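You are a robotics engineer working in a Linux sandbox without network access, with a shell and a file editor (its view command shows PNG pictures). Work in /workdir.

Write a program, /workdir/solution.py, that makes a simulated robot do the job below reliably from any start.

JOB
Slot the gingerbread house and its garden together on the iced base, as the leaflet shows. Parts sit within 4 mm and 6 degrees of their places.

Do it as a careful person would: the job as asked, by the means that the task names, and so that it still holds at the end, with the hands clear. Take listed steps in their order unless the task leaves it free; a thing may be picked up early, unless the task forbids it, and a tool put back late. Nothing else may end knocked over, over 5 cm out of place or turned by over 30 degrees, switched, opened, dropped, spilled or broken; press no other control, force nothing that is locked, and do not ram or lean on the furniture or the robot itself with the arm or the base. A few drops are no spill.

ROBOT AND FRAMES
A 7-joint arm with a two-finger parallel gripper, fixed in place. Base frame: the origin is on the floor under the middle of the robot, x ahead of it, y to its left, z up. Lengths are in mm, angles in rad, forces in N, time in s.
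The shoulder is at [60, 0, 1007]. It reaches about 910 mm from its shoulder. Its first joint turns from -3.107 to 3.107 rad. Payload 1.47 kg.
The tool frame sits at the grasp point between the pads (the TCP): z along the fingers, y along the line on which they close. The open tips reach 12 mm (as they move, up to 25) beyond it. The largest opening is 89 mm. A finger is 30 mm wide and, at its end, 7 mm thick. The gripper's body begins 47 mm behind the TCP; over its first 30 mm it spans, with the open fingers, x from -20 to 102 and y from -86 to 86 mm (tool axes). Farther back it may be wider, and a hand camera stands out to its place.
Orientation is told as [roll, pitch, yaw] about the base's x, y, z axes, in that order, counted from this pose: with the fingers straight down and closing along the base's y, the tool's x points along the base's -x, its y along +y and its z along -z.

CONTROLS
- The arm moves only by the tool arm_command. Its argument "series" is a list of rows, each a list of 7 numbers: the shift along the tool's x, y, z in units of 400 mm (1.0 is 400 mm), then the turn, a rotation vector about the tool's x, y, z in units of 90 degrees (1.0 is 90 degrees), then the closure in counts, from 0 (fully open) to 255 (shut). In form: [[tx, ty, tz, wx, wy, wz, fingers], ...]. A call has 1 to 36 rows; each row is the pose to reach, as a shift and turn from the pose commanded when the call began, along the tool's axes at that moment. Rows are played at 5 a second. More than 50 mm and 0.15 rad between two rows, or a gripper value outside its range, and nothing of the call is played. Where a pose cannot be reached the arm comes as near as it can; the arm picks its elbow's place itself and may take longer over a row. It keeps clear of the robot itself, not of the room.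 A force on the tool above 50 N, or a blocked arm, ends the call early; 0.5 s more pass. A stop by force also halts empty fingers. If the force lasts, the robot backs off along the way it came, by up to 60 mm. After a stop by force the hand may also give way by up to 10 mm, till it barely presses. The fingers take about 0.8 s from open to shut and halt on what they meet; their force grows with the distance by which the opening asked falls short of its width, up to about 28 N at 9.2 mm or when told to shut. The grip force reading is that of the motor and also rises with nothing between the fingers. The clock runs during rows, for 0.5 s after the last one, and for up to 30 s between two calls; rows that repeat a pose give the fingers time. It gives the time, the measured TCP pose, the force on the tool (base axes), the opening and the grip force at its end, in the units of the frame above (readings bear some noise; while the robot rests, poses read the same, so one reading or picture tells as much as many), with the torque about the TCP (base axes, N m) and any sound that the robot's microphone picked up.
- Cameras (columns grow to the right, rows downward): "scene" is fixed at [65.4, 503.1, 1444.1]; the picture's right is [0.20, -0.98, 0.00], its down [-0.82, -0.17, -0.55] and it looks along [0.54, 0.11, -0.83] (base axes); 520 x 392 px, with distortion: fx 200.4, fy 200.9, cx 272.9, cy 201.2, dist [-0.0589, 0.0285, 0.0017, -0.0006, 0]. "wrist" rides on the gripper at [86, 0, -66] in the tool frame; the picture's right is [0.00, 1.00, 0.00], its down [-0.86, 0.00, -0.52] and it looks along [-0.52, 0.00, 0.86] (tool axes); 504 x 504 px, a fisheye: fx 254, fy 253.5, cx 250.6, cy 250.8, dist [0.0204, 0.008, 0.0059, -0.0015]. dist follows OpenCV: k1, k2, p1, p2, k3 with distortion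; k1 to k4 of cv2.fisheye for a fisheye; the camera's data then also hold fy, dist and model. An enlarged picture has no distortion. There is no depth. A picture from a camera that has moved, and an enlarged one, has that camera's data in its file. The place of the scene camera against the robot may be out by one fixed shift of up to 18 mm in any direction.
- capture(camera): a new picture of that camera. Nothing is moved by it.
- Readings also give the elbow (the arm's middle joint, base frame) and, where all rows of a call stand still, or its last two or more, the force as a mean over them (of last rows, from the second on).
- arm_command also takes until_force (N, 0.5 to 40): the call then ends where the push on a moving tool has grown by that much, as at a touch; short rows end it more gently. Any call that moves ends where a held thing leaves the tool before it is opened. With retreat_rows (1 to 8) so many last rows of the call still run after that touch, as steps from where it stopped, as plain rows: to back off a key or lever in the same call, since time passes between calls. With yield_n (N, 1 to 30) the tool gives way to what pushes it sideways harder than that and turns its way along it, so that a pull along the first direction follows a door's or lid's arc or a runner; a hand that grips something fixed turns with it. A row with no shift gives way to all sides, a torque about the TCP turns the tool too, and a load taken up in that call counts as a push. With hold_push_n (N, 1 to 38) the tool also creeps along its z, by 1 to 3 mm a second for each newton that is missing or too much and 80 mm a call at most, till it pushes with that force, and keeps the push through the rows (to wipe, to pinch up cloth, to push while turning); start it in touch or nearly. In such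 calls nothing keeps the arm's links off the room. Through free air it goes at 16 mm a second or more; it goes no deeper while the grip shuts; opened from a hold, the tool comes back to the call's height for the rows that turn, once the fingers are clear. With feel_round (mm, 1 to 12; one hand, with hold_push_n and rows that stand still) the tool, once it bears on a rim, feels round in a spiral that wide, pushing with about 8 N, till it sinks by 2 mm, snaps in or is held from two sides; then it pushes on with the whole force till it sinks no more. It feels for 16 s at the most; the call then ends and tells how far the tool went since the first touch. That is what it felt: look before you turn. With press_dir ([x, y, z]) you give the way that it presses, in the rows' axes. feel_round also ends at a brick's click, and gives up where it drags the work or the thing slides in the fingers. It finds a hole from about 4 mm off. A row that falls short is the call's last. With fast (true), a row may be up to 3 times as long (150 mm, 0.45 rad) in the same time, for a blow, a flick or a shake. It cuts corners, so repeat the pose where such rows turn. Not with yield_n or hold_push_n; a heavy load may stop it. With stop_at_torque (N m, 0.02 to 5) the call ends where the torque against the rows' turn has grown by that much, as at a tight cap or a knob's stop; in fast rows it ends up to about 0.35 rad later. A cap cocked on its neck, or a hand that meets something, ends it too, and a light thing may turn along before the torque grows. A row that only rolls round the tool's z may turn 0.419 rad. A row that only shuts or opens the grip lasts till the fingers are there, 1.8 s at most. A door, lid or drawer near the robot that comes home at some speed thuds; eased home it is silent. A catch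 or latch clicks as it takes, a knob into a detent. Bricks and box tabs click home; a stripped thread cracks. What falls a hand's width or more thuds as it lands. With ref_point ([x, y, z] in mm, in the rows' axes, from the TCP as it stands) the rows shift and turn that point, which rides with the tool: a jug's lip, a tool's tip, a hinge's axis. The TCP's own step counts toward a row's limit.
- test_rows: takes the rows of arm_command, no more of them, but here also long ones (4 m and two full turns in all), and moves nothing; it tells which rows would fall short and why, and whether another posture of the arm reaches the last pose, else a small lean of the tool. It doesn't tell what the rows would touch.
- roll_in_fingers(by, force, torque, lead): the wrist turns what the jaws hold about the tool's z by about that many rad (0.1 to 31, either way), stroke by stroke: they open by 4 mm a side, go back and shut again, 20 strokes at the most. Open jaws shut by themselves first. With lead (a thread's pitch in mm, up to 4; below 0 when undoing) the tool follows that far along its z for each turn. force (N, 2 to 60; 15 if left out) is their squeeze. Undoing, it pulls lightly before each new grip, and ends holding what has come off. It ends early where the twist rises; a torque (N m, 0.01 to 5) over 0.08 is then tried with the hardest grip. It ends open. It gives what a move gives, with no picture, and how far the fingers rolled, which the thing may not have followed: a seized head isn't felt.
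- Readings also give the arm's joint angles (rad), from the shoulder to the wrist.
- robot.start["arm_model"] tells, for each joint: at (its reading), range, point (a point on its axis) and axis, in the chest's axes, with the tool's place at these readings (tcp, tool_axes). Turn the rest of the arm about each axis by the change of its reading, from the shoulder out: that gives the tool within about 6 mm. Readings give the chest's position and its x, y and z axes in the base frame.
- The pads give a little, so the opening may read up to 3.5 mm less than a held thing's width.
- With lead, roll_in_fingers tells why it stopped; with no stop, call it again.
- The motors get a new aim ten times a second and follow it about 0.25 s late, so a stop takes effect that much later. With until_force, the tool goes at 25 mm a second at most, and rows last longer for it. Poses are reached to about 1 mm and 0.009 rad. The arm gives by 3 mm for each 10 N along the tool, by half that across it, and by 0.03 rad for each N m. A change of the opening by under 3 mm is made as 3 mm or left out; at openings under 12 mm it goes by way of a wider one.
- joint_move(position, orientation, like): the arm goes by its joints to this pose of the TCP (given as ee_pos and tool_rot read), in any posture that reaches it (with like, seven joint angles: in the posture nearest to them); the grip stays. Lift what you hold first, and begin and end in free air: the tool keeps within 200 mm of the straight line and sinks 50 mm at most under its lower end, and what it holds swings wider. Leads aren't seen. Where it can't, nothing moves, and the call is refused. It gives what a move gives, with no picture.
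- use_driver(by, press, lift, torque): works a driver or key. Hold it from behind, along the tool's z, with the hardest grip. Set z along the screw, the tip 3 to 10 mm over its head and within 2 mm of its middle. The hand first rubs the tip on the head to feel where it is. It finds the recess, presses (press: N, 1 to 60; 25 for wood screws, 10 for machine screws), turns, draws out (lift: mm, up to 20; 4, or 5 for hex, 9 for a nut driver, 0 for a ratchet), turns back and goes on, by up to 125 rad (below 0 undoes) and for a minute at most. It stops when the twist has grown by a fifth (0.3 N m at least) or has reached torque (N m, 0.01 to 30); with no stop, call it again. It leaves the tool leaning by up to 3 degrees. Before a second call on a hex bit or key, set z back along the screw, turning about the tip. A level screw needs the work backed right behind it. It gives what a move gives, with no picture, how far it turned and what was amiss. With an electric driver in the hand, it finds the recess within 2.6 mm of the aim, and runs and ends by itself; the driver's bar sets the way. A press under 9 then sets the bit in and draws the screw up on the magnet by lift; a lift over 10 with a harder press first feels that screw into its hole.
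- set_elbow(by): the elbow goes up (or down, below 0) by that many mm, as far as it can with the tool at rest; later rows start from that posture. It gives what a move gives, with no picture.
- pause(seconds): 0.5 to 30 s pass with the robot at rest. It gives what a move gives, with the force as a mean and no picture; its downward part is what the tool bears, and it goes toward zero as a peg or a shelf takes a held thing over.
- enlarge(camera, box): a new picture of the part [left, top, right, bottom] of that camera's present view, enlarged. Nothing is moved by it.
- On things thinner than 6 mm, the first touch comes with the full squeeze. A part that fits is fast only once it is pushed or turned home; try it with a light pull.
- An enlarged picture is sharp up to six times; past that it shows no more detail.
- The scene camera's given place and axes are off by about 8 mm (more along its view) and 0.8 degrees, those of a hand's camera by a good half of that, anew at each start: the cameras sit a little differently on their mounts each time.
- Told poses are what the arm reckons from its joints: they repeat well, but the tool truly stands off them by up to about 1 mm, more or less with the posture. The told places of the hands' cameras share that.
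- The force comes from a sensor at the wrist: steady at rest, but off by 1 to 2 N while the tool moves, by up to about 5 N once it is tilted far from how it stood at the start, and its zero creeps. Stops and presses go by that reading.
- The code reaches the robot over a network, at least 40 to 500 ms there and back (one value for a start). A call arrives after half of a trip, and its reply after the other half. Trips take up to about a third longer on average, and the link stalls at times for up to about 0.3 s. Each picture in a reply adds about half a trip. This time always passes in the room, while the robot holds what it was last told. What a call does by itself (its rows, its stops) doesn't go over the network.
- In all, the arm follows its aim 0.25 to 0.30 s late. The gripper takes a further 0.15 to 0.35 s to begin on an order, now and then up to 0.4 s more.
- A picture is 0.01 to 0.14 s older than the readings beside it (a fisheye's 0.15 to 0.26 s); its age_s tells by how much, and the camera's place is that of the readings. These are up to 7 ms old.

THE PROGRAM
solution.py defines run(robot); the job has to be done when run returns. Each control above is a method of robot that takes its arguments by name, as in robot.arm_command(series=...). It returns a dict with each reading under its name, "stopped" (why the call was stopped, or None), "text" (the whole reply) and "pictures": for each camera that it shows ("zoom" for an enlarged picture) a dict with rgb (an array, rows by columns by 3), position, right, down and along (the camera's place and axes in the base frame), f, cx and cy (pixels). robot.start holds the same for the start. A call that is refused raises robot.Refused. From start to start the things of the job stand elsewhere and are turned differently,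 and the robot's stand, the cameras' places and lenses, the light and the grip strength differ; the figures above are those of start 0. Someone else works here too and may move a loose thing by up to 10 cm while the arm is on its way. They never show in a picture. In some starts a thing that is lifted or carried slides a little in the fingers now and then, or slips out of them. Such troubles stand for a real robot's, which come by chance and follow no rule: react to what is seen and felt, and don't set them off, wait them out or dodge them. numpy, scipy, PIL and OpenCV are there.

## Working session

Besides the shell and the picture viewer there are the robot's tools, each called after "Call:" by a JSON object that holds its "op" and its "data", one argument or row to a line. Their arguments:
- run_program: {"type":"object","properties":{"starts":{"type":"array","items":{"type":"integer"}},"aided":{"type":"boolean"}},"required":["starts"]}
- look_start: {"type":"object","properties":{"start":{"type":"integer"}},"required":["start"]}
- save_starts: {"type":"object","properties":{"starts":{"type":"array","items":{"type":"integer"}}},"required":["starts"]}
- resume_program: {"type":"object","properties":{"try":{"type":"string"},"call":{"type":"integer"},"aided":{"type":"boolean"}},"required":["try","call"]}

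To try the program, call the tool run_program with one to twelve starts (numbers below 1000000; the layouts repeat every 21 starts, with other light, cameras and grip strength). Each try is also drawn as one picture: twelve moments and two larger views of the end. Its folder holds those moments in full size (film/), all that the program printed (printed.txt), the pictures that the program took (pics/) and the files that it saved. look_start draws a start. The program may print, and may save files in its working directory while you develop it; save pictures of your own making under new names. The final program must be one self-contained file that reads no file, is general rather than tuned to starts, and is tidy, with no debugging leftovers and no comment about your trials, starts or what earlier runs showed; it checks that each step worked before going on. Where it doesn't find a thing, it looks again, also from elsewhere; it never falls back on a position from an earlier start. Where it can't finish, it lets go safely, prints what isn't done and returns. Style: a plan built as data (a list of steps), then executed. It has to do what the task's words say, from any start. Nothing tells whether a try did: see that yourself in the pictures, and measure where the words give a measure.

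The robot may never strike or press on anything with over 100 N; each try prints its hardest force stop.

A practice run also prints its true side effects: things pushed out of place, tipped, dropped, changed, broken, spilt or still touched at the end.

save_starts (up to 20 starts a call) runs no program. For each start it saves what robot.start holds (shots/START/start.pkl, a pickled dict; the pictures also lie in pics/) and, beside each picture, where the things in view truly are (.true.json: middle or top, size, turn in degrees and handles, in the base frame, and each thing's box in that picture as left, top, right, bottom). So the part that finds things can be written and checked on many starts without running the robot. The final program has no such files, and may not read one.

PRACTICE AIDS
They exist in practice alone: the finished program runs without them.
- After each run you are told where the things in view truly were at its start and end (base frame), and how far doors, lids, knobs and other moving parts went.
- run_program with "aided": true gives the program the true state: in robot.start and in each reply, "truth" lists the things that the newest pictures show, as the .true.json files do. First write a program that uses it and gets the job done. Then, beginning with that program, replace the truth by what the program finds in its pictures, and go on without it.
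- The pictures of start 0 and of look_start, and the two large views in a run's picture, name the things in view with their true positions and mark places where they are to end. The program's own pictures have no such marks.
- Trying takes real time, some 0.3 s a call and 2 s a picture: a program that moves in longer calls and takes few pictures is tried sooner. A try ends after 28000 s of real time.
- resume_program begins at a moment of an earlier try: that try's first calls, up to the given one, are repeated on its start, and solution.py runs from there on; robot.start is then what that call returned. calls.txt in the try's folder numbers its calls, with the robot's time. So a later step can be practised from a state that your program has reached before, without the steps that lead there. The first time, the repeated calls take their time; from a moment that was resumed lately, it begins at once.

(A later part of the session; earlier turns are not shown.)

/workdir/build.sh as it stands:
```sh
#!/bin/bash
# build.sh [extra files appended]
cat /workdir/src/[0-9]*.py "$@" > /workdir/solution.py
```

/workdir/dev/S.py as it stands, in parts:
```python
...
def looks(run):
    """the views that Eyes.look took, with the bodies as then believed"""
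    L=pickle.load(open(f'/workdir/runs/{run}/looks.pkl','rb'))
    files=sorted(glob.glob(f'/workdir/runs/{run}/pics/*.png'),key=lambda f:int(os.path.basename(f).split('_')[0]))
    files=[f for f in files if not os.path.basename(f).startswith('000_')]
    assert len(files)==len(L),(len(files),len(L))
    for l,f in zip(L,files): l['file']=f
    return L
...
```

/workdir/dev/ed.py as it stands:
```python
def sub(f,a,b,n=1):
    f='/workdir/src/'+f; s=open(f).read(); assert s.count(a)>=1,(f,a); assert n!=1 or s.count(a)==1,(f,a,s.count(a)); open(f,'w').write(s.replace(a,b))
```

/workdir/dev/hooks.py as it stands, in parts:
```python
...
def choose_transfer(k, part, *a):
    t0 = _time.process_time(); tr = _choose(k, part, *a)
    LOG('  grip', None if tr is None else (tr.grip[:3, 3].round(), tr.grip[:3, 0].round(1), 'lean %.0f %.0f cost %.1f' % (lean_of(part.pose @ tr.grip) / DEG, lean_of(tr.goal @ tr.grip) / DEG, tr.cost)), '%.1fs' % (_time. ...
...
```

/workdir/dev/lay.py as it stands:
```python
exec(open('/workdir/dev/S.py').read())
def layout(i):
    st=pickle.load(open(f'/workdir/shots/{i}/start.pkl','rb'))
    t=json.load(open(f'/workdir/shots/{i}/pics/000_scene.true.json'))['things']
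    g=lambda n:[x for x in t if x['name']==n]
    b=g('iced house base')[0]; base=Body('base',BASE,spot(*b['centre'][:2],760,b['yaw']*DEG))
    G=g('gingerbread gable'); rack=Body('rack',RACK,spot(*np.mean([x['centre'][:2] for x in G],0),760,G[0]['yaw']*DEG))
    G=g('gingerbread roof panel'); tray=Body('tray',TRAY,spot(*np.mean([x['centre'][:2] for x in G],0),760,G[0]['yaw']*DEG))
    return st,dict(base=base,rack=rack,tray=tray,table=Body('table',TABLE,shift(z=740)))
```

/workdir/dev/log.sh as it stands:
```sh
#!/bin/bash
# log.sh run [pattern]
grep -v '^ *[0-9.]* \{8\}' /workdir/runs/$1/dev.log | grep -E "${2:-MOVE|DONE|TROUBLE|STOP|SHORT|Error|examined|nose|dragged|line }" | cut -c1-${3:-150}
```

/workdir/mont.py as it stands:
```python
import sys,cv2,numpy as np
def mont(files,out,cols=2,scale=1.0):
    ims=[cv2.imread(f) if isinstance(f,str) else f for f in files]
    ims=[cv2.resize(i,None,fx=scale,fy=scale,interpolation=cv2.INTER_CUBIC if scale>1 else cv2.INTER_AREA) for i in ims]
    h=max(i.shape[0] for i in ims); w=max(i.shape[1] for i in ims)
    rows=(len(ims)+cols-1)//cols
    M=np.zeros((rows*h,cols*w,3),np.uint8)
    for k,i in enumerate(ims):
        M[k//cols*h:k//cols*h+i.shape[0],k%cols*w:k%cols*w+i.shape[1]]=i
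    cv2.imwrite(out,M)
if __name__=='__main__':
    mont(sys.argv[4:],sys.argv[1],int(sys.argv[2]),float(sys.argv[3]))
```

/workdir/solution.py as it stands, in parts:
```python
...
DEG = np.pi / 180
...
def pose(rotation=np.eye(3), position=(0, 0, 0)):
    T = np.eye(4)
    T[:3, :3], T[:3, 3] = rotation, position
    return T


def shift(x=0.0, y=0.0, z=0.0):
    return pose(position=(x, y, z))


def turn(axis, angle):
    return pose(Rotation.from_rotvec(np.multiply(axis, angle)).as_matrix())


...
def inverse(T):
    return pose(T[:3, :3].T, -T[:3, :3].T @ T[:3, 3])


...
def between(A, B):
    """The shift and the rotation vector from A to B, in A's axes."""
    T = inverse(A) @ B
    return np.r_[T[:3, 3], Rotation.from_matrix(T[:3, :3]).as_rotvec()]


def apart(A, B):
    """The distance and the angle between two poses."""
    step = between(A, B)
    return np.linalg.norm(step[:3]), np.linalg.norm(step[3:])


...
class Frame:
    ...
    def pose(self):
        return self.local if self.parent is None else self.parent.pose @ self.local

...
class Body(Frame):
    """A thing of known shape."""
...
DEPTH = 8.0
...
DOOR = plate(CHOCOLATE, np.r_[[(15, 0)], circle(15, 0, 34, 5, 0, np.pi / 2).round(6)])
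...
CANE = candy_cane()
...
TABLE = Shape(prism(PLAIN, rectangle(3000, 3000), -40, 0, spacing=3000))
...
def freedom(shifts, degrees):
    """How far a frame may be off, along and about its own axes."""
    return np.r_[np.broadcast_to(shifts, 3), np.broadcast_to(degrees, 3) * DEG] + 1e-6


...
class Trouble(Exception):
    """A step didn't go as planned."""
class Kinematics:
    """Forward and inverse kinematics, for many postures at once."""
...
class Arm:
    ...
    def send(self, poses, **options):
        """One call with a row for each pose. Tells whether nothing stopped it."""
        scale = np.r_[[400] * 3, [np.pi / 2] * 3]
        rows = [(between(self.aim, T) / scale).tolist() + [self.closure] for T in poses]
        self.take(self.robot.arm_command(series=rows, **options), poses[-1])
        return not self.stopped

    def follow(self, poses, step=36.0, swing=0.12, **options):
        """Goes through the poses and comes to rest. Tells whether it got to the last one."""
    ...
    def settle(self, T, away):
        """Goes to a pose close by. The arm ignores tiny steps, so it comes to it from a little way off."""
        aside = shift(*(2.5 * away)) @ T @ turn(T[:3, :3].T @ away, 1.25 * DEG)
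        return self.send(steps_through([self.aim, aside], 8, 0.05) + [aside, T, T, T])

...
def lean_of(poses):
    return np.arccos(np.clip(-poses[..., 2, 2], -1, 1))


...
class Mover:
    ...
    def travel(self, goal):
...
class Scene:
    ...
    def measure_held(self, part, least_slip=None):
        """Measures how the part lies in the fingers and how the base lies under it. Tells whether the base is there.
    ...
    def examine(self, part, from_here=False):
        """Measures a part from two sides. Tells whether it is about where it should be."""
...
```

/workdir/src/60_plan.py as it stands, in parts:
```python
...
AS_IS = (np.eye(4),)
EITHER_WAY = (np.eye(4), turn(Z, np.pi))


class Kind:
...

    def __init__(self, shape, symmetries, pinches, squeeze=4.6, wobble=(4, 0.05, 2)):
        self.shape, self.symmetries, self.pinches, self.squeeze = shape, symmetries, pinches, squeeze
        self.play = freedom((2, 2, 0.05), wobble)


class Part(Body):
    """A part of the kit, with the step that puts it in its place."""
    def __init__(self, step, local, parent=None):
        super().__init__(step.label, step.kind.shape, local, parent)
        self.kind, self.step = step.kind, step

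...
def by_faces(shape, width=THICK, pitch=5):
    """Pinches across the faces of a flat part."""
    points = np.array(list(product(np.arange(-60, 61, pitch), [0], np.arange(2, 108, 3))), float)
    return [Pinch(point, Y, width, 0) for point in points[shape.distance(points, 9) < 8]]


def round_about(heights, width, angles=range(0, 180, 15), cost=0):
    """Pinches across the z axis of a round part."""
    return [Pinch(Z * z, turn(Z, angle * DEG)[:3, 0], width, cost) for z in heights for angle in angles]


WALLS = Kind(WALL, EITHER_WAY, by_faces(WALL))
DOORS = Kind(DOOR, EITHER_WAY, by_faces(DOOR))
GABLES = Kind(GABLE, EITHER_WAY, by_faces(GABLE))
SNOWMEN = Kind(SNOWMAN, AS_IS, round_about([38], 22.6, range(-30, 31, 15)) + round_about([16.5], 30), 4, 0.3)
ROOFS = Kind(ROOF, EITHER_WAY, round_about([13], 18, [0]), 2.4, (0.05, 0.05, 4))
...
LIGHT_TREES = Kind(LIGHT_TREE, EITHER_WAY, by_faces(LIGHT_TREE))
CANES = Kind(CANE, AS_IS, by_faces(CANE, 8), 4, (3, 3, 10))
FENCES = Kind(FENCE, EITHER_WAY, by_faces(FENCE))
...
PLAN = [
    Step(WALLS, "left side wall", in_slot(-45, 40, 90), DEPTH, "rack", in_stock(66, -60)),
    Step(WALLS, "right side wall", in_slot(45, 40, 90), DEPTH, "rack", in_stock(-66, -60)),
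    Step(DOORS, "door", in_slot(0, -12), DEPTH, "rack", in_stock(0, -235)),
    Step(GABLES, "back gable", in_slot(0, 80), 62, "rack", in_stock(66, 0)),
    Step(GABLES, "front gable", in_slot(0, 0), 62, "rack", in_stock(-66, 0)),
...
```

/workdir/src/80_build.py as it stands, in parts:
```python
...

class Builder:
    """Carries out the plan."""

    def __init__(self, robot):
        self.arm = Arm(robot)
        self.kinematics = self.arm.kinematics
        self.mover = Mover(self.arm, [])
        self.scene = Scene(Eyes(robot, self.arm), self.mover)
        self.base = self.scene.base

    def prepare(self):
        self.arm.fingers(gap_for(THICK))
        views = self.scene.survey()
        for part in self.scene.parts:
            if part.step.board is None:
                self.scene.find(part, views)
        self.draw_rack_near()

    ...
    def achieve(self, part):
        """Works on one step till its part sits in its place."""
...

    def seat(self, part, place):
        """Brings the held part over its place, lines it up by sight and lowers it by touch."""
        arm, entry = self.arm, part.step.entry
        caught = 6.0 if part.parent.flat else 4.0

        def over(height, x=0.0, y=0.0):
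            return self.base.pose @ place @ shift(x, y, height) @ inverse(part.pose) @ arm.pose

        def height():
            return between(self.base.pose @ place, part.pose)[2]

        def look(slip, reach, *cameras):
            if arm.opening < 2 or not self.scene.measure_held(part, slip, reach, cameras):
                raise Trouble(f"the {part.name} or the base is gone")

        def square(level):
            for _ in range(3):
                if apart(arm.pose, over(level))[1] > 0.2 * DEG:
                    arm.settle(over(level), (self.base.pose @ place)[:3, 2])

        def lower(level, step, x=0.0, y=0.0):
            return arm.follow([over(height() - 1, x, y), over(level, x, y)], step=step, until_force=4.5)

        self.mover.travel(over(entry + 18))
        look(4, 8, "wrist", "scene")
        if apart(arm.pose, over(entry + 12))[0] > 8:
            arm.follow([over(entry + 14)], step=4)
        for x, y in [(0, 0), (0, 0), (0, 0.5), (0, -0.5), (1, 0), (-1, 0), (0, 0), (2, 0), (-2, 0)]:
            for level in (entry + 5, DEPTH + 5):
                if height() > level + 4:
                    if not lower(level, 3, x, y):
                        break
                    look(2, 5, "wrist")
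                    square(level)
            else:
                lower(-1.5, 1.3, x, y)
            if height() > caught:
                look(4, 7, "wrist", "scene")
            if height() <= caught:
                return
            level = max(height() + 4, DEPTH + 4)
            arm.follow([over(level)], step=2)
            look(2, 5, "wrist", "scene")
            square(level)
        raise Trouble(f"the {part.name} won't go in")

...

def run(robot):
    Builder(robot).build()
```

```bash
cd /workdir && cat > /tmp/e2.py <<'EOF'
import sys; sys.path.insert(0,'/workdir/dev')
from ed import sub
f='60_plan.py'
sub(f,'''    def __init__(self, shape, symmetries, pinches, squeeze=4.6, wobble=(4, 0.05, 2)):
        self.shape, self.symmetries, self.pinches, self.squeeze = shape, symmetries, pinches, squeeze
        self.play = freedom((2, 2, 0.05), wobble)
''','''    def __init__(self, shape, symmetries, pinches, squeeze=4.6, wobble=(4, 0.05, 2)):
        self.shape, self.symmetries, self.pinches, self.squeeze = shape, symmetries, pinches, squeeze
        self.play, self.hard = freedom((2, 2, 0.05), wobble), squeeze == FIRMLY
''')
sub(f,'''EITHER_WAY = (np.eye(4), turn(Z, np.pi))
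''','''EITHER_WAY = (np.eye(4), turn(Z, np.pi))
FIRMLY = 8.0
''')
sub(f,'by_faces(DOOR))','by_faces(DOOR), FIRMLY)')
sub(f,'round_about([16.5], 30), 4, 0.3)','round_about([16.5], 30), FIRMLY, 0.3)')
sub(f,'by_faces(CANE, 8), 4,','by_faces(CANE, 8), FIRMLY,')
f='80_build.py'
s=open('/workdir/src/'+f).read()
a=s.index('    def seat(self'); b=s.index('def run(robot)')
s=s[:a]+'''    def seat(self, part, place):
        """Brings the held part over its place, lines it up by sight and lowers it by touch."""
        arm, hold, entry = self.arm, part.parent, part.step.entry
        rims = [entry] + [DEPTH] * (entry > 2 * DEPTH)

        def over(level, offset=(0, 0)):
            T = self.base.pose @ place @ shift(z=level) @ inverse(part.pose) @ arm.pose
            return shift(*(T @ hold.local)[:3, :2] @ offset) @ T

        def height():
            return between(self.base.pose @ place, part.pose)[2]

        def up():
            return (self.base.pose @ place)[:3, 2]

        def look(least_slip=None):
            if not arm.holds or not self.scene.measure_held(part, least_slip):
                raise Trouble(f"the {part.name} or the base is gone")

        def lower(level, offset, step):
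            return arm.follow([over(height() - 1, offset), over(level, offset)], step=step, until_force=3)

        def probe(offset):
            for rim in rims:
                if height() > rim + 9:
                    if not lower(rim + 5, offset, 1.8):
                        return
                    look()
                for _ in range(3):
                    if height() > rim and apart(arm.pose, over(height()))[1] > 0.3 * DEG:
                        arm.settle(over(rim + 5, offset), up())
            lower(-2, offset, 0.9)
            if part.kind.hard and SEATED < height() < DEPTH + 3 and arm.holds:
                arm.send([arm.aim] * 3, hold_push_n=5, feel_round=3, press_dir=(-up() @ arm.aim[:3, :3]).tolist())

        self.mover.travel(over(entry + 18))
        look(4)
        if apart(arm.pose, over(entry + 12))[0] > 8:
            arm.follow([over(entry + 14)], step=4)
        for offset in PROBES:
            probe(offset)
            if height() < SEATED and arm.holds:
                return
            for rim in rims:
                if 1.5 < abs(height() - rim) < 6:
                    hold.local = hold.local @ shift(z=rim - height())
            arm.follow([over(height() + 4.5)], step=2)
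            look(3)
        raise Trouble(f"the {part.name} won't go in")

    def build(self):
        self.prepare()
        for part in self.scene.parts:
            self.achieve(part)
        for part in self.scene.parts:
            self.scene.examine(part)


'''+s[b:]
s=s.replace('''class Builder:
''','''# A part is in once it is this near the bottom. If it meets the rim, it is tried again this far
# along and across the pads.
SEATED = 4.5
PROBES = [(0, 0), (1.2, 0), (-1.2, 0), (0, 0.9), (0, -0.9), (2.3, 0.4), (-2.3, -0.4),
          (1.2, -1), (-1.2, 1), (1.2, 1), (-1.2, -1), (3.4, 0), (-3.4, 0)]


class Builder:
''')
open('/workdir/src/'+f,'w').write(s)
EOF
python3 /tmp/e2.py && ./build.sh dev/hooks.py && python3 -c "import ast;ast.parse(open('solution.py').read())" && python3 - <<'EOF'
exec(open('/workdir/dev/lay.py').read())
# lying snowman of start 2
st,B=layout(2); K=Kinematics(st)
L=looks('016_start2'); 
for l in L[::-1]:
    b=[x for x in l['bodies'] if x[0]=='snowman']
    if b: print(b[0][1]); T=b[0][1]; break
parts=[Part(s,s.stock,B[s.board]) if s.board else Part(s,T) for s in PLAN]
p=parts[5]; s=p.step
tab=Body('table',TABLE,shift(z=740))
for turns in ([np.eye(4)],[turn(Z,a*DEG) for a in range(30,360,30)]):
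    t0=time.time(); tr=choose_transfer(K,p,[B['base'].pose@s.place@y for y in turns],s.entry,list(B.values())+parts+[tab])
    print(tr and (tr.grip,tr.width,tr.cost,lean_of(p.pose@tr.grip)/DEG,lean_of(tr.goal@tr.grip)/DEG),time.time()-t0)
EOF
```

```text
[[  0.04  -0.64   0.77 750.83]
 [ -0.17  -0.76  -0.62  92.15]
 [  0.98  -0.11  -0.14 759.3 ]
 [  0.     0.     0.     1.  ]]
None 4.1830220222473145
None 0.03223395347595215
```

Call:
{"op": "run_program", "data": {
  "starts": [0,4,5,8],
  "aided": true
}}

```text
start 0: the program ran to its end; ended at 2616 s after 1109 calls; force stops 0; side effects: none; picture: runs/020_start0/film.png
truly, at the start (base frame, mm): iced house base middle [436.0, 403.0, 750.0], turned -50.0 degrees; gingerbread side wall middle [181.0, 676.0, 780.0], turned -47.0 degrees; gingerbread gable middle [225.0, 717.0, 803.0], turned -47.0 degrees; dark tree half middle [114.0, 660.0, 782.0], turned -47.0 degrees; light tree half middle [205.0, 562.0, 787.0], turned -47.0 degrees; gingerbread fence middle [93.0, 595.0, 767.0], turned -47.0 degrees; gingerbread roof panel middle [646.0, 259.0, 772.0], turned -46.0 degrees; candy cane middle [550.0, 196.0, 782.0], turned -46.0 degrees; gingerbread side wall middle [271.0, 580.0, 780.0], turned -47.0 degrees; gingerbread gable middle [314.0, 621.0, 803.0], turned -47.0 degrees; dark tree half middle [159.0, 612.0, 782.0], turned -47.0 degrees; light tree half middle [250.0, 514.0, 787.0], turned -47.0 degrees; gingerbread fence middle [183.0, 498.0, 767.0], turned -47.0 degrees; gingerbread roof panel middle [736.0, 167.0, 772.0], turned -46.0 degrees; candy cane middle [592.0, 153.0, 782.0], turned -46.0 degrees; chocolate door middle [97.0, 509.0, 773.0], turned -47.0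 degrees
truly, at the end (base frame, mm): iced house base middle [436.0, 403.0, 750.0], turned -50.0 degrees; gingerbread side wall middle [496.0, 394.0, 783.0], turned -140.0 degrees; gingerbread gable middle [435.0, 403.0, 806.0], turned -50.0 degrees; dark tree half middle [474.0, 302.0, 785.0], turned 130.0 degrees; light tree half middle [344.0, 459.0, 790.0], turned 40.0 degrees; gingerbread fence middle [93.0, 595.0, 767.0], turned -47.0 degrees; gingerbread roof panel middle [439.0, 463.0, 840.0], turned -50.0 degrees; candy cane middle [360.0, 402.0, 768.0], turned 130.0 degrees; gingerbread side wall middle [438.0, 463.0, 783.0], turned -140.0 degrees; gingerbread gable middle [497.0, 454.0, 806.0], turned 130.0 degrees; dark tree half middle [344.0, 459.0, 785.0], turned -50.0 degrees; light tree half middle [475.0, 302.0, 790.0], turned 40.0 degrees; gingerbread fence middle [183.0, 498.0, 767.0], turned -47.0 degrees; gingerbread roof panel middle [494.0, 396.0, 840.0], turned -50.0 degrees; candy cane middle [592.0, 153.0, 782.0], turned -46.0 degrees; chocolate door middle [427.0, 395.0, 776.0], turned 130.0 degrees
EXC Trouble("the left candy cane can't be put in its place")

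start 4: the program ran to its end; ended at 1394 s after 728 calls; force stops 0; side effects: none; picture: runs/020_start4/film.png
truly, at the start (base frame, mm): iced house base middle [526.0, 57.0, 750.0], turned -92.0 degrees; gingerbread side wall middle [665.0, 431.0, 780.0], turned -92.0 degrees; gingerbread gable middle [725.0, 430.0, 803.0], turned -92.0 degrees; dark tree half middle [606.0, 467.0, 782.0], turned -92.0 degrees; light tree half middle [603.0, 333.0, 787.0], turned -92.0 degrees; gingerbread fence middle [545.0, 434.0, 767.0], turned -92.0 degrees; gingerbread roof panel middle [588.0, -176.0, 772.0], turned -90.0 degrees; candy cane middle [475.0, -154.0, 782.0], turned -90.0 degrees; gingerbread side wall middle [662.0, 299.0, 780.0], turned -92.0 degrees; gingerbread gable middle [722.0, 298.0, 803.0], turned -92.0 degrees; dark tree half middle [605.0, 401.0, 782.0], turned -92.0 degrees; light tree half middle [601.0, 267.0, 787.0], turned -92.0 degrees; gingerbread fence middle [542.0, 303.0, 767.0], turned -92.0 degrees; gingerbread roof panel middle [588.0, -304.0, 772.0], turned -90.0 degrees; candy cane middle [475.0, -214.0, 782.0], turned -90.0 degrees; chocolate door middle [489.0, 370.0, 773.0], turned -92.0 degrees
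truly, at the end (base frame, mm): iced house base middle [525.0, 57.0, 750.0], turned -92.0 degrees; gingerbread side wall middle [564.0, 11.0, 783.0], turned -2.0 degrees; gingerbread gable middle [525.0, 56.0, 806.0], turned 89.0 degrees; dark tree half middle [487.0, -45.0, 785.0], turned -91.0 degrees; light tree half middle [493.0, 159.0, 790.0], turned -2.0 degrees; gingerbread fence middle [519.0, 441.0, 767.0], turned -98.0 degrees; gingerbread roof panel middle [565.0, 99.0, 840.0], turned 89.0 degrees; candy cane middle [475.0, -154.0, 782.0], turned -90.0 degrees; gingerbread side wall middle [566.0, 101.0, 783.0], turned -1.0 degrees; gingerbread gable middle [605.0, 55.0, 806.0], turned 89.0 degrees; dark tree half middle [494.0, 160.0, 785.0], turned -91.0 degrees; light tree half middle [488.0, -44.0, 790.0], turned -2.0 degrees; gingerbread fence middle [499.0, 310.0, 767.0], turned -98.0 degrees; gingerbread roof panel middle [563.0, 12.0, 840.0], turned 89.0 degrees; candy cane middle [475.0, -214.0, 782.0], turned -90.0 degrees; chocolate door middle [514.0, 57.0, 776.0], turned 88.0 degrees
EXC Trouble("the left candy cane can't be put in its place")

start 5: the program ran to its end; ended at 417 s after 207 calls; force stops 0; side effects: none; picture: runs/020_start5/film.png
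truly, at the start (base frame, mm): iced house base middle [510.0, 115.0, 750.0], turned -90.0 degrees; gingerbread side wall middle [594.0, 493.0, 780.0], turned -100.0 degrees; gingerbread gable middle [653.0, 482.0, 803.0], turned -100.0 degrees; dark tree half middle [542.0, 538.0, 782.0], turned -101.0 degrees; light tree half middle [517.0, 406.0, 787.0], turned -100.0 degrees; gingerbread fence middle [476.0, 515.0, 767.0], turned -100.0 degrees; gingerbread roof panel middle [520.0, -117.0, 772.0], turned -89.0 degrees; candy cane middle [406.0, -98.0, 782.0], turned -89.0 degrees; gingerbread side wall middle [570.0, 364.0, 780.0], turned -100.0 degrees; gingerbread gable middle [629.0, 353.0, 803.0], turned -100.0 degrees; dark tree half middle [530.0, 473.0, 782.0], turned -100.0 degrees; light tree half middle [505.0, 341.0, 787.0], turned -100.0 degrees; gingerbread fence middle [452.0, 385.0, 767.0], turned -100.0 degrees; gingerbread roof panel middle [523.0, -245.0, 772.0], turned -89.0 degrees; candy cane middle [408.0, -158.0, 782.0], turned -89.0 degrees; chocolate door middle [410.0, 460.0, 773.0], turned -100.0 degrees
truly, at the end (base frame, mm): iced house base middle [510.0, 114.0, 750.0], turned -90.0 degrees; gingerbread side wall middle [550.0, 69.0, 783.0], turned 0.0 degrees; gingerbread gable middle [654.0, 483.0, 803.0], turned -100.0 degrees; dark tree half middle [542.0, 538.0, 782.0], turned -100.0 degrees; light tree half middle [517.0, 406.0, 787.0], turned -100.0 degrees; gingerbread fence middle [477.0, 515.0, 767.0], turned -100.0 degrees; gingerbread roof panel middle [520.0, -117.0, 772.0], turned -89.0 degrees; candy cane middle [406.0, -98.0, 782.0], turned -89.0 degrees; gingerbread side wall middle [550.0, 159.0, 783.0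], turned 0.0 degrees; gingerbread gable middle [590.0, 114.0, 806.0], turned 90.0 degrees; dark tree half middle [530.0, 473.0, 782.0], turned -100.0 degrees; light tree half middle [505.0, 341.0, 787.0], turned -100.0 degrees; gingerbread fence middle [453.0, 385.0, 767.0], turned -100.0 degrees; gingerbread roof panel middle [523.0, -245.0, 772.0], turned -89.0 degrees; candy cane middle [408.0, -158.0, 782.0], turned -89.0 degrees; chocolate door middle [498.0, 114.0, 776.0], turned 89.0 degrees
EXC SystemError('dropped')

start 8: the program ran to its end; ended at 848 s after 486 calls; force stops 0; side effects: none; picture: runs/020_start8/film.png
truly, at the start (base frame, mm): iced house base middle [530.0, 199.0, 750.0], turned -53.0 degrees; gingerbread side wall middle [385.0, 606.0, 780.0], turned -57.0 degrees; gingerbread gable middle [435.0, 639.0, 803.0], turned -57.0 degrees; dark tree half middle [316.0, 602.0, 782.0], turned -57.0 degrees; light tree half middle [389.0, 489.0, 787.0], turned -57.0 degrees; gingerbread fence middle [284.0, 540.0, 767.0], turned -57.0 degrees; gingerbread roof panel middle [752.0, 79.0, 772.0], turned -45.0 degrees; candy cane middle [657.0, 15.0, 782.0], turned -45.0 degrees; gingerbread side wall middle [457.0, 495.0, 780.0], turned -57.0 degrees; gingerbread gable middle [507.0, 528.0, 803.0], turned -57.0 degrees; dark tree half middle [352.0, 546.0, 782.0], turned -57.0 degrees; light tree half middle [425.0, 434.0, 787.0], turned -57.0 degrees; gingerbread fence middle [356.0, 430.0, 767.0], turned -57.0 degrees; gingerbread roof panel middle [843.0, -11.0, 772.0], turned -45.0 degrees; candy cane middle [699.0, -28.0, 782.0], turned -45.0 degrees; chocolate door middle [274.0, 455.0, 773.0], turned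 -57.0 degrees
truly, at the end (base frame, mm): iced house base middle [530.0, 200.0, 750.0], turned -53.0 degrees; gingerbread side wall middle [589.0, 188.0, 783.0], turned 37.0 degrees; gingerbread gable middle [529.0, 200.0, 806.0], turned 127.0 degrees; dark tree half middle [316.0, 602.0, 782.0], turned -57.0 degrees; light tree half middle [389.0, 489.0, 787.0], turned -57.0 degrees; gingerbread fence middle [284.0, 541.0, 767.0], turned -57.0 degrees; gingerbread roof panel middle [536.0, 260.0, 840.0], turned -53.0 degrees; candy cane middle [657.0, 15.0, 782.0], turned -45.0 degrees; gingerbread side wall middle [534.0, 260.0, 783.0], turned 37.0 degrees; gingerbread gable middle [593.0, 248.0, 806.0], turned 127.0 degrees; dark tree half middle [352.0, 546.0, 782.0], turned -57.0 degrees; light tree half middle [425.0, 434.0, 787.0], turned -57.0 degrees; gingerbread fence middle [356.0, 430.0, 767.0], turned -57.0 degrees; gingerbread roof panel middle [587.0, 189.0, 840.0], turned -53.0 degrees; candy cane middle [699.0, -28.0, 782.0], turned -45.0 degrees; sugar snowman middle [518.0, 331.0, 781.0], turned -53.0 degrees
EXC Trouble("the chimney can't be put in its place")
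```

```bash
cd /workdir; dev/log.sh 020_start0 "MOVE|TROUBLE|STOP|SHORT|Error|examined|SOUND" 130 | sed 's/np.float64//g; s/  */ /g' | awk '$1<1500' | head -90
```

```text
 78.5 MOVE left side wall
 127.3 STOP stopped in row 18: the force on the tool changed by as much as was ask [-0.1, 0.3, 0.6] w 5.3
 134.4 examined True [-0.1 -1.2 -1.1 -2. 0.2 -0. ] TRUE [ 0.1 -0.8 -0.2] yaw 0.4 tilt 0
 134.4 MOVE right side wall
 174.3 STOP stopped in row 16: the force on the tool changed by as much as was ask [-0.1, -0.1, 1.0] w 5.6
 181.5 examined True [-3.5 0.2 3.4 -0.1 4.7 0. ] TRUE [-0.7 -2. 0.3] yaw 0.4 tilt 5
 209.2 STOP stopped in row 15: the force on the tool changed by as much as was ask [-0.5, -0.1, 1.1] w 5.6
 216.3 examined True [-3.5 0.5 3.4 0.1 4.8 0. ] TRUE [-0.6 -2.2 0.3] yaw 0.5 tilt 5
 248.8 STOP stopped in row 10: the force on the tool changed by as much as was ask [-0.8, 0.0, 0.2] w 5.6
 258.9 STOP stopped in row 9: the force on the tool changed by as much as was aske [-0.9, -0.1, 0.2] w 5.6
 267.6 STOP stopped in row 11: the force on the tool changed by as much as was ask [-1.1, -0.4, 0.8] w 5.6
 273.9 STOP stopped in row 8: the force on the tool changed by as much as was aske [-0.8, -0.1, 1.2] w 5.6
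 282.5 STOP stopped in row 11: the force on the tool changed by as much as was ask [-0.8, 0.3, 0.0] w 5.6
 291.4 STOP stopped in row 11: the force on the tool changed by as much as was ask [-1.1, 0.2, 0.2] w 5.6
 302.9 STOP stopped in row 7: the force on the tool changed by as much as was aske [-0.7, -0.2, 0.1] w 5.6
 318.4 examined True [ 0.5 -0.5 -1.1 -0.2 0.1 -0.2] TRUE [-0.7 -1.2 -0.2] yaw -0.4 tilt 0
 318.4 MOVE door
 350.2 STOP stopped in row 7: the force on the tool changed by as much as was aske [-0.9, -0.2, 1.2] w 5.9
 359.1 STOP stopped in row 5: the force on the tool changed by as much as was aske [-0.7, 0.4, 0.9] w 5.9
 364.6 STOP stopped in row 5: the force on the tool changed by as much as was aske [-0.7, 2.6, -1.1] w 5.9
 382.9 SHORT [ 1.36 -2.4 5.49 -1.72 -0.22 -0.58] [0.8 0.46 0.02 1.91 0. 0.8 1.68] nt since the first touch: [2.4, 0.7, -1.
 387.0 SHORT [ 3.53 -0.09 1.24 0.4 0.33 0.47] [0.8 0.39 0.02 1.88 0. 0.9 1.69] llow a turn about the tool's z of: [1.92
 389.8 examined True [-0.3 -0.5 -1.3 -0.1 0.4 0.2] TRUE [0.6 0.5 0.4] yaw 0.1 tilt 1
 389.8 MOVE back gable
 438.6 STOP stopped in row 18: the force on the tool changed by as much as was ask [-0.5, 0.4, 0.5] w 5.6
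 446.3 examined True [ 0.9 -0.6 -1.6 -0.1 -0.4 0.1] TRUE [1.7 0.9 0.2] yaw 0.3 tilt 0
 446.3 MOVE front gable
 488.0 STOP stopped in row 9: the force on the tool changed by as much as was aske [-1.1, -0.3, 0.9] w 5.6
 496.8 STOP stopped in row 18: the force on the tool changed by as much as was ask [-0.8, -0.3, 1.0] w 5.6
 503.6 examined True [-0.8 0.7 -0.9 0.3 -0. 0. ] TRUE [-1.5 -1.1 -0.4] yaw 0.3 tilt 0
 503.6 MOVE snowman
 545.8 STOP stopped in row 10: the force on the tool changed by as much as was ask [-0.9, -0.1, -0.3] w 30.0
 553.8 STOP stopped in row 3: it sank and bears again, or is held from two sides; [-1.5, -0.5, 0.3] w 30.0
 560.8 examined True [-0.3 0.9 0.4 0. -0.6 3.5] 
 560.8 MOVE left roof panel
 603.7 examined True [-1. 0.7 -2.4 0.1 -1.5 -0. ] TRUE [-0.6 0.2 1.1] yaw 0.3 tilt 40
 603.7 MOVE right roof panel
 643.2 examined True [ 1.5 0.7 -2.9 0.2 3.1 -0.2] TRUE [-2.2 0.1 -0.2] yaw 0.6 tilt 40
 681.7 examined True [ 1.4 0.4 -2.4 0. 3.1 -0.1] TRUE [-2.2 0.8 -0.8] yaw 0.5 tilt 40
 712.0 STOP stopped in row 14: the force on the tool changed by as much as was ask [-1.1, -0.8, -0.8] w 17.6
 723.2 STOP stopped in row 19: the force on the tool changed by as much as was ask [-0.5, -1.0, 0.0] w 17.6
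 730.5 examined True [ 1.2 -0.6 -2.3 0.4 3.2 -0.4] TRUE [-1.9 0.1 -0.8] yaw -0.1 tilt 40
 760.7 STOP stopped in row 13: the force on the tool changed by as much as was ask [-1.0, -0.9, -0.9] w 17.6
 774.1 STOP stopped in row 21: the force on the tool changed by as much as was ask [-0.2, -1.3, -0.2] w 17.6
 781.5 examined True [ 1.2 -0.7 -2.3 0.4 3.1 -0.4] TRUE [-1.8 0.3 -0.7] yaw -0.1 tilt 40
 822.1 examined True [ 1.3 0.5 -2.2 0.2 3.1 -0.2] TRUE [-1.9 0.5 -0.9] yaw -0.3 tilt 40
 822.1 MOVE chimney
 859.3 STOP stopped in row 14: the force on the tool changed by as much as was ask [-0.5, -0.6, 0.1] w 30.5
 867.5 examined True [-1.2 0.2 0.7 -1.1 1.7 -0.7] 
 867.5 MOVE left dark tree half
 899.3 STOP stopped in row 8: the force on the tool changed by as much as was aske [-0.8, -0.1, -0.6] w 4.8
 911.7 STOP stopped in row 10: the force on the tool changed by as much as was ask [-0.8, -0.2, 0.5] w 4.8
 922.0 STOP stopped in row 18: the force on the tool changed by as much as was ask [-0.7, -0.6, 0.8] w 4.8
 929.4 examined True [ 0.3 -1.3 -1.1 -0.9 -0.3 -2.3] TRUE [-1.7 0.8 -0.2] yaw 2.7 tilt 0
 929.4 MOVE right dark tree half
 966.8 STOP stopped in row 17: the force on the tool changed by as much as was ask [-0.7, -0.1, 0.5] w 5.6
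 973.8 examined True [ 0.7 -0.6 -1.2 0.1 -0.1 0. ] TRUE [ 1.5 -0.1 -0.2] yaw 0.3 tilt 0
 973.8 MOVE left light tree half
1019.6 STOP stopped in row 16: the force on the tool changed by as much as was ask [-0.8, 0.1, 0.4] w 5.6
1027.5 examined True [ 0.2 0.4 -0.8 0.5 0.4 -1.5] TRUE [-0.5 1.6 -0.5] yaw 1.8 tilt 0
1027.5 MOVE right light tree half
1078.9 STOP stopped in row 19: the force on the tool changed by as much as was ask [-0.7, 0.0, 0.5] w 5.6
1086.3 examined True [ 0.7 -0.4 -1. -0. 0.2 -0.4] TRUE [ 0.6 1. -0.3] yaw 0.8 tilt 0
1086.3 MOVE left candy cane
1128.4 STOP stopped in row 10: the force on the tool changed by as much as was ask [-0.6, 0.5, 0.1] w 8.1
1147.7 SHORT [-2.67 0.16 1.47 -0.33 -0.55 -1.14] [ 1.2 0.34 -0.23 2.01 -0.12 0.87 1.93] low a turn about the tool's z of:
1157.0 STOP stopped in row 12: the force on the tool changed by as much as was ask [-0.3, 0.8, 0.5] w 8.1
1174.4 SHORT [-0.8 0.81 3.52 0.02 0. -0.11] [ 1.21 0.35 -0.22 2.01 -0.16 0.87 1.99] since the first touch: [-0.7, -0
1181.8 examined False [-0. -0. 0. 0. 0. -0.] TRUE [ 5.7 1.2 -18.3] yaw 0.4 tilt 70
1181.8 TROUBLE the left candy cane isn't where it was put
1199.8 examined False [-0. -0. 0. -0. 0. -0.] TRUE [ 6.3 1. -17.7] yaw 0.4 tilt 70
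1231.9 SHORT [-2.83 0.09 -1.63 -0.13 -0.54 -0.12] [ 0.79 0.65 -0.01 1.48 0.53 0.59 1.17] out the tool's z of: [2.094, -5.0
1420.7 SHORT [-15.74 114.23 -8. -6.6 -1.57 15.32] [ 2.85 -0.72 -0.53 2.28 -0.49 1.13 0.4 ] allow a turn about the tool
1422.9 SHORT [-16.29 114.7 -8.7 -6.65 -1.58 15.32] [ 2.85 -0.72 -0.53 2.28 -0.49 1.13 0.4 ] allow a turn about the tool
1422.9 TROUBLE the arm didn't get through
1465.3 TROUBLE the left candy cane isn't to be seen
```

View /workdir/runs/020_start0/film.png

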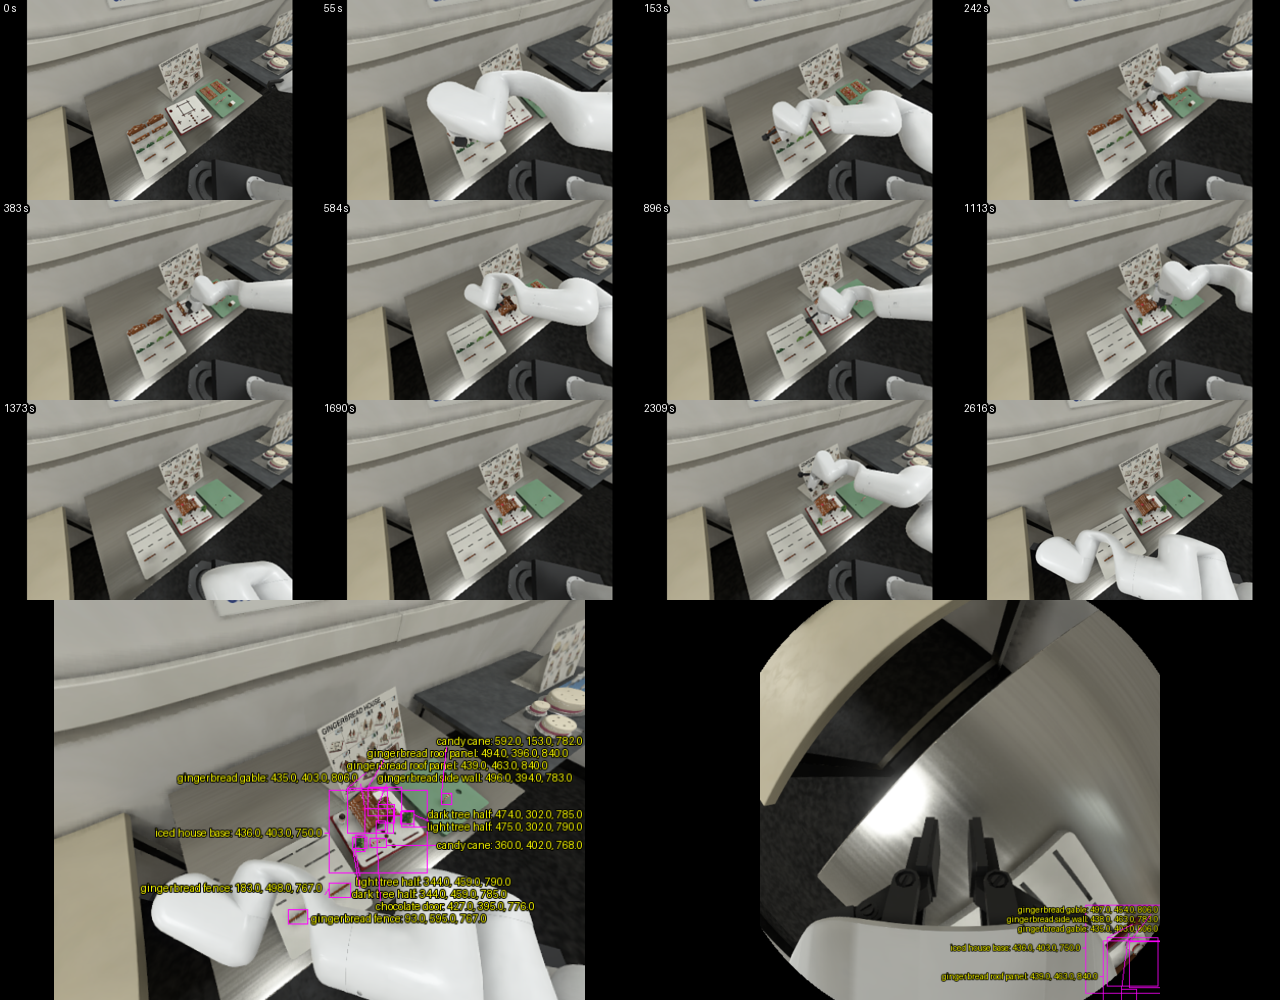

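```bash
cd /workdir && L() { dev/log.sh $1 "grip|held|guarded|settle|closed|measured|TROUBLE|SHORT|examined" 150 | sed 's/np.float64//g; s/array//g; s/  */ /g; s/\[ /[/g' | awk -v a=$2 -v b=$3 '$1>=a && $1<=b'; }; L 020_start0 134 320
```

```text
 134.4 examined True [-0.1 -1.2 -1.1 -2. 0.2 -0. ] TRUE [0.1 -0.8 -0.2] yaw 0.4 tilt 0
 134.4 grip (([22., 0., 66.]), ([-1. , 0. , 0.2]), 'lean 10 10 cost 2.9') 1.6s
 144.4 measured True TRUE [-2.4 -0.8 -1.3] yaw 0.1 tilt 0
 148.5 measured True TRUE [-2.2 -1.1 -1.3] yaw 0.1 tilt 0
 152.8 guarded True None [-0.4, -0.3, 0.0]
 154.2 closed 5.6 F 10.4 joints [1.03 0.83 0.41 1.36 -0.19 0.91 -0.91]
 163.0 held [-0.75 0.84 24.43 0.44 -0.18 0.31] IH [-0.6 -0.1 -0. -0. -0. 0. ] w 5.6 TRUE [-0.9 -2.5 -0.9] yaw 0.1 tilt 0
 167.7 guarded True [-0.85 0.67 13.26 0.11 0.39 -0.18] [-0.5, 0.0, -0.1]
 167.7 held [-1.49 1.54 13.15 0.23 0.5 -0.19] IH [-0.6 -0.1 -0. -0. -0. 0. ] w 5.6 TRUE [-0.8 -1.9 -1.4] yaw -0.4 tilt 0
 170.3 settle [-0.12 -0. 13.59 -0.19 -0.05 0.09]
 174.3 guarded False [0.31 -0.47 2.14 -0.08 0.07 0.07] [-0.1, -0.1, 1.0]
 181.5 examined True [-3.5 0.2 3.4 -0.1 4.7 0. ] TRUE [-0.7 -2. 0.3] yaw 0.4 tilt 5
 181.5 grip (([0., 0., 51.]), ([-1., 0., 0.]), 'lean 5 0 cost 0.0') 1.3s
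 187.8 measured True TRUE [-0.7 -2.6 0.3] yaw 0.4 tilt 5
 190.4 measured True TRUE [-0.8 -2.5 0.3] yaw 0.4 tilt 5
 194.5 guarded True None [-0.3, -0.1, 0.0]
 195.9 closed 5.6 F 10.2 joints [0.69 0.52 0.05 1.84 -0.05 0.7 0.07]
 199.6 held [0.65 1.25 25.86 0.18 0.08 -0.05] IH [1. -0.3 -0. -0.1 0. 0.1] w 5.6 TRUE [-1.1 -1.6 -0.1] yaw 0.5 tilt 0
 204.5 guarded True [-0.12 -0.12 12.99 0.2 -0.01 -0.03] [-0.6, 0.0, 0.1]
 204.5 held [-0.39 0.71 12.32 0.2 0.06 -0.05] IH [1.1 -0.3 -0. -0.1 0. 0.1] w 5.6 TRUE [-1.3 -2.4 0.3] yaw 0.4 tilt 0
 209.2 guarded False [-0.24 -0.16 2.23 -0.13 -0.29 -0.04] [-0.5, -0.1, 1.1]
 216.3 examined True [-3.5 0.5 3.4 0.1 4.8 0. ] TRUE [-0.6 -2.2 0.3] yaw 0.5 tilt 5
 216.3 grip (([0., 0., 51.]), ([-1., 0., 0.]), 'lean 5 0 cost 0.0') 1.4s
 222.9 measured True TRUE [-0.7 -2.6 0.3] yaw 0.4 tilt 5
 225.5 measured True TRUE [-0.8 -2.5 0.3] yaw 0.5 tilt 5
 229.5 guarded True None [-0.3, -0.2, 0.2]
 231.2 closed 5.6 F 10.7 joints [0.66 0.53 0.09 1.83 -0.08 0.7 0.09]
 234.9 held [0.77 0.67 26.24 -0.13 0.27 -0.15] IH [1.1 -0.2 -0. -0. 0. 0. ] w 5.6 TRUE [-1.3 -2.2 0.6] yaw 0.5 tilt 0
 239.8 guarded True [-0.28 0.79 12.92 0.28 -0.09 -0.21] [-0.7, -0.4, -0.1]
 239.8 held [-0.09 1.34 12.42 0.3 -0.02 -0.09] IH [1.4 -0.3 -0. -0.1 0. 0.1] w 5.6 TRUE [-1.8 -1.6 0.2] yaw 0.5 tilt 0
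 242.4 settle [-0.15 0.65 12.82 0.26 -0.14 0.15]
 244.3 settle [0.73 0.31 13.72 0.26 -0.14 0.15]
 246.1 settle [0.54 -0.08 13.22 -0.26 0.15 0.15]
 248.8 guarded False [-0.37 -0.24 7.02 -0.26 0.15 0.03] [-0.8, 0.0, 0.2]
 250.7 held [0.77 1.01 11.78 0.3 0.03 0.13] IH [2.4 -0.3 -0. -0.1 0. 0.1] w 5.6 TRUE [-1.9 -2.2 1. ] yaw 0.3 tilt 0
 254.4 settle [0.96 0.14 12.39 0.27 -0.04 0.13]
 256.3 settle [0.96 0.02 13.49 0.16 -0.04 -0.22]
 258.9 guarded False [1.13 -0.25 7.09 0.16 -0.04 -0.22] [-0.9, -0.1, 0.2]
 260.8 held [-0.32 1.59 11.03 0.27 0.06 -0.15] IH [2.3 -0.3 -0. -0.1 0. 0.1] w 5.6 TRUE [-1.6 -1.8 0.7] yaw -0.5 tilt 1
 264.6 settle [-0.68 -0.04 13.38 -0.14 -0.15 0.16]
 267.6 guarded False [-0.73 -0.27 6.08 -0.14 -0.15 0.16] [-1.1, -0.4, 0.8]
 269.4 held [-0.06 1.51 11.98 -0.08 -0.06 0.21] IH [2.7 -0.3 1.9 -0.1 0. 0.1] w 5.6 TRUE [-2.6 -1.3 -1.1] yaw 0.2 tilt 1
 273.9 guarded False [-0.2 0.88 8.64 0.11 0.24 0.18] [-0.8, -0.1, 1.2]
 275.7 held [-0.83 0.53 12.77 0.28 0.32 -0.32] IH [2.5 -0.4 1.9 0. 0. 0.1] w 5.6 TRUE [-2. -1.5 0.1] yaw -0.3 tilt 0
 279.5 settle [0.23 -0.78 13.13 -0.06 -0.21 -0.14]
 282.5 guarded False [-0.05 -0.81 6.13 -0.06 -0.21 -0.14] [-0.8, 0.3, 0.0]
 284.3 held [-2.81 0.37 10.45 0.04 2.87 -0.12] IH [1.6 -0.3 2.1 0. 3. 0. ] w 5.6 TRUE [-1.4 -1.7 0.1] yaw 0.5 tilt 3
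 288.4 settle [2.28 0.93 13.35 -0.12 0.22 0.09]
 291.4 guarded False [2.32 -0.1 6.26 -0.06 0.04 0.15] [-1.1, 0.2, 0.2]
 293.2 held [1.19 1.45 12.72 -0.1 0.32 0.21] IH [2.9 -0.3 3.8 -0. 3. 0.1] w 5.6 TRUE [-1.8 -1.6 -1.1] yaw 0.2 tilt 1
 297.1 settle [-1.85 -0.73 13.33 0.29 0.02 0.16]
 298.9 settle [-2.56 -0.04 13.13 0.29 0.02 -0.24]
 300.7 settle [-2.57 0.13 13.43 0.29 0.02 0.1 ]
 302.9 guarded False [-2.44 0.28 9.83 0.29 0.02 0.1 ] [-0.7, -0.2, 0.1]
 304.7 held [-0.19 0.51 12.32 -0.27 -0.09 0.04] IH [1.9 -0.2 2. 0. 3. 0. ] w 5.6 TRUE [-0.9 -1.9 0.6] yaw 0.3 tilt 1
 311.5 guarded True [1.45 -1.43 -1.09 -0.31 -0.12 0.02] [-1.3, -0.4, 1.6]
 318.4 examined True [0.5 -0.5 -1.1 -0.2 0.1 -0.2] TRUE [-0.7 -1.2 -0.2] yaw -0.4 tilt 0
 318.4 grip (([0., 0., 42.]), ([-1., 0., 0.]), 'lean 0 0 cost 0.4') 0.6s
```

```bash
cd /workdir && awk '$1>=163 && $1<=205' runs/020_start0/dev.log | grep -A3 -E "^ *(167.7|204.5) +fit" | cut -c1-200; python3 - <<'EOF'
exec(open('/workdir/dev/S.py').read())
L=looks('020_start0')
ims=[]
for l in L:
    if abs(l['t']-167.7)<0.3 or abs(l['t']-204.5)<0.3:
        ims.append(cv2.resize(cv2.imread(l['file']),(640,640),interpolation=cv2.INTER_CUBIC)); print(l['t'],l['fit'],l['file'])
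cv2.imwrite('/tmp/a.png',np.hstack(ims[:2]))
EOF
sed -n 1,3p runs/020_start0/calls.txt; ls runs/020_start0 | head -20
```

```text
 167.7   fit024 0.3s base 455/0.86 right_side_wall 96/0.96 left_side_wall 138/0.83
 167.7         base [-0.01 -0.24 -0.23 -0.02 -0.03  0.02] 
 167.7         Hold [-0.02 -0.03 -0.    0.01  0.    0.  ] IH [-0.63 -0.13 -0.   -0.   -0.    0.04] sd [0.2  0.11 0.02 0.14 0.02 0.12]
 167.7         left side wall [-0.02 -0.11 -0.19  0.06 -0.05 -0.03] 
--
 204.5   fit030 0.3s base 376/0.89 right_side_wall 147/0.97 left_side_wall 55/0.90
 204.5         base [-0.17 -0.02  0.16 -0.   -0.    0.02] 
 204.5         Hold [ 0.06 -0.01 -0.    0.02  0.    0.01] IH [ 1.11 -0.27 -0.   -0.06  0.    0.07] sd [0.46 0.11 0.02 0.12 0.02 0.13]
 204.5         left side wall [0.02 0.01 0.04 0.04 0.01 0.  ] 
167.7 24 /workdir/runs/020_start0/pics/089_zoom.png
204.5 30 /workdir/runs/020_start0/pics/112_zoom.png
1 1.8 s arm_command
2 5.2 s set_elbow
3 10.6 s arm_command
calls.txt
dev.log
film
film.png
fit001.jpg
fit002.jpg
fit003.jpg
fit004.jpg
fit005.jpg
fit006.jpg
fit007.jpg
fit008.jpg
fit009.jpg
fit010.jpg
fit011.jpg
fit012.jpg
fit013.jpg
fit014.jpg
fit015.jpg
fit016.jpg
```

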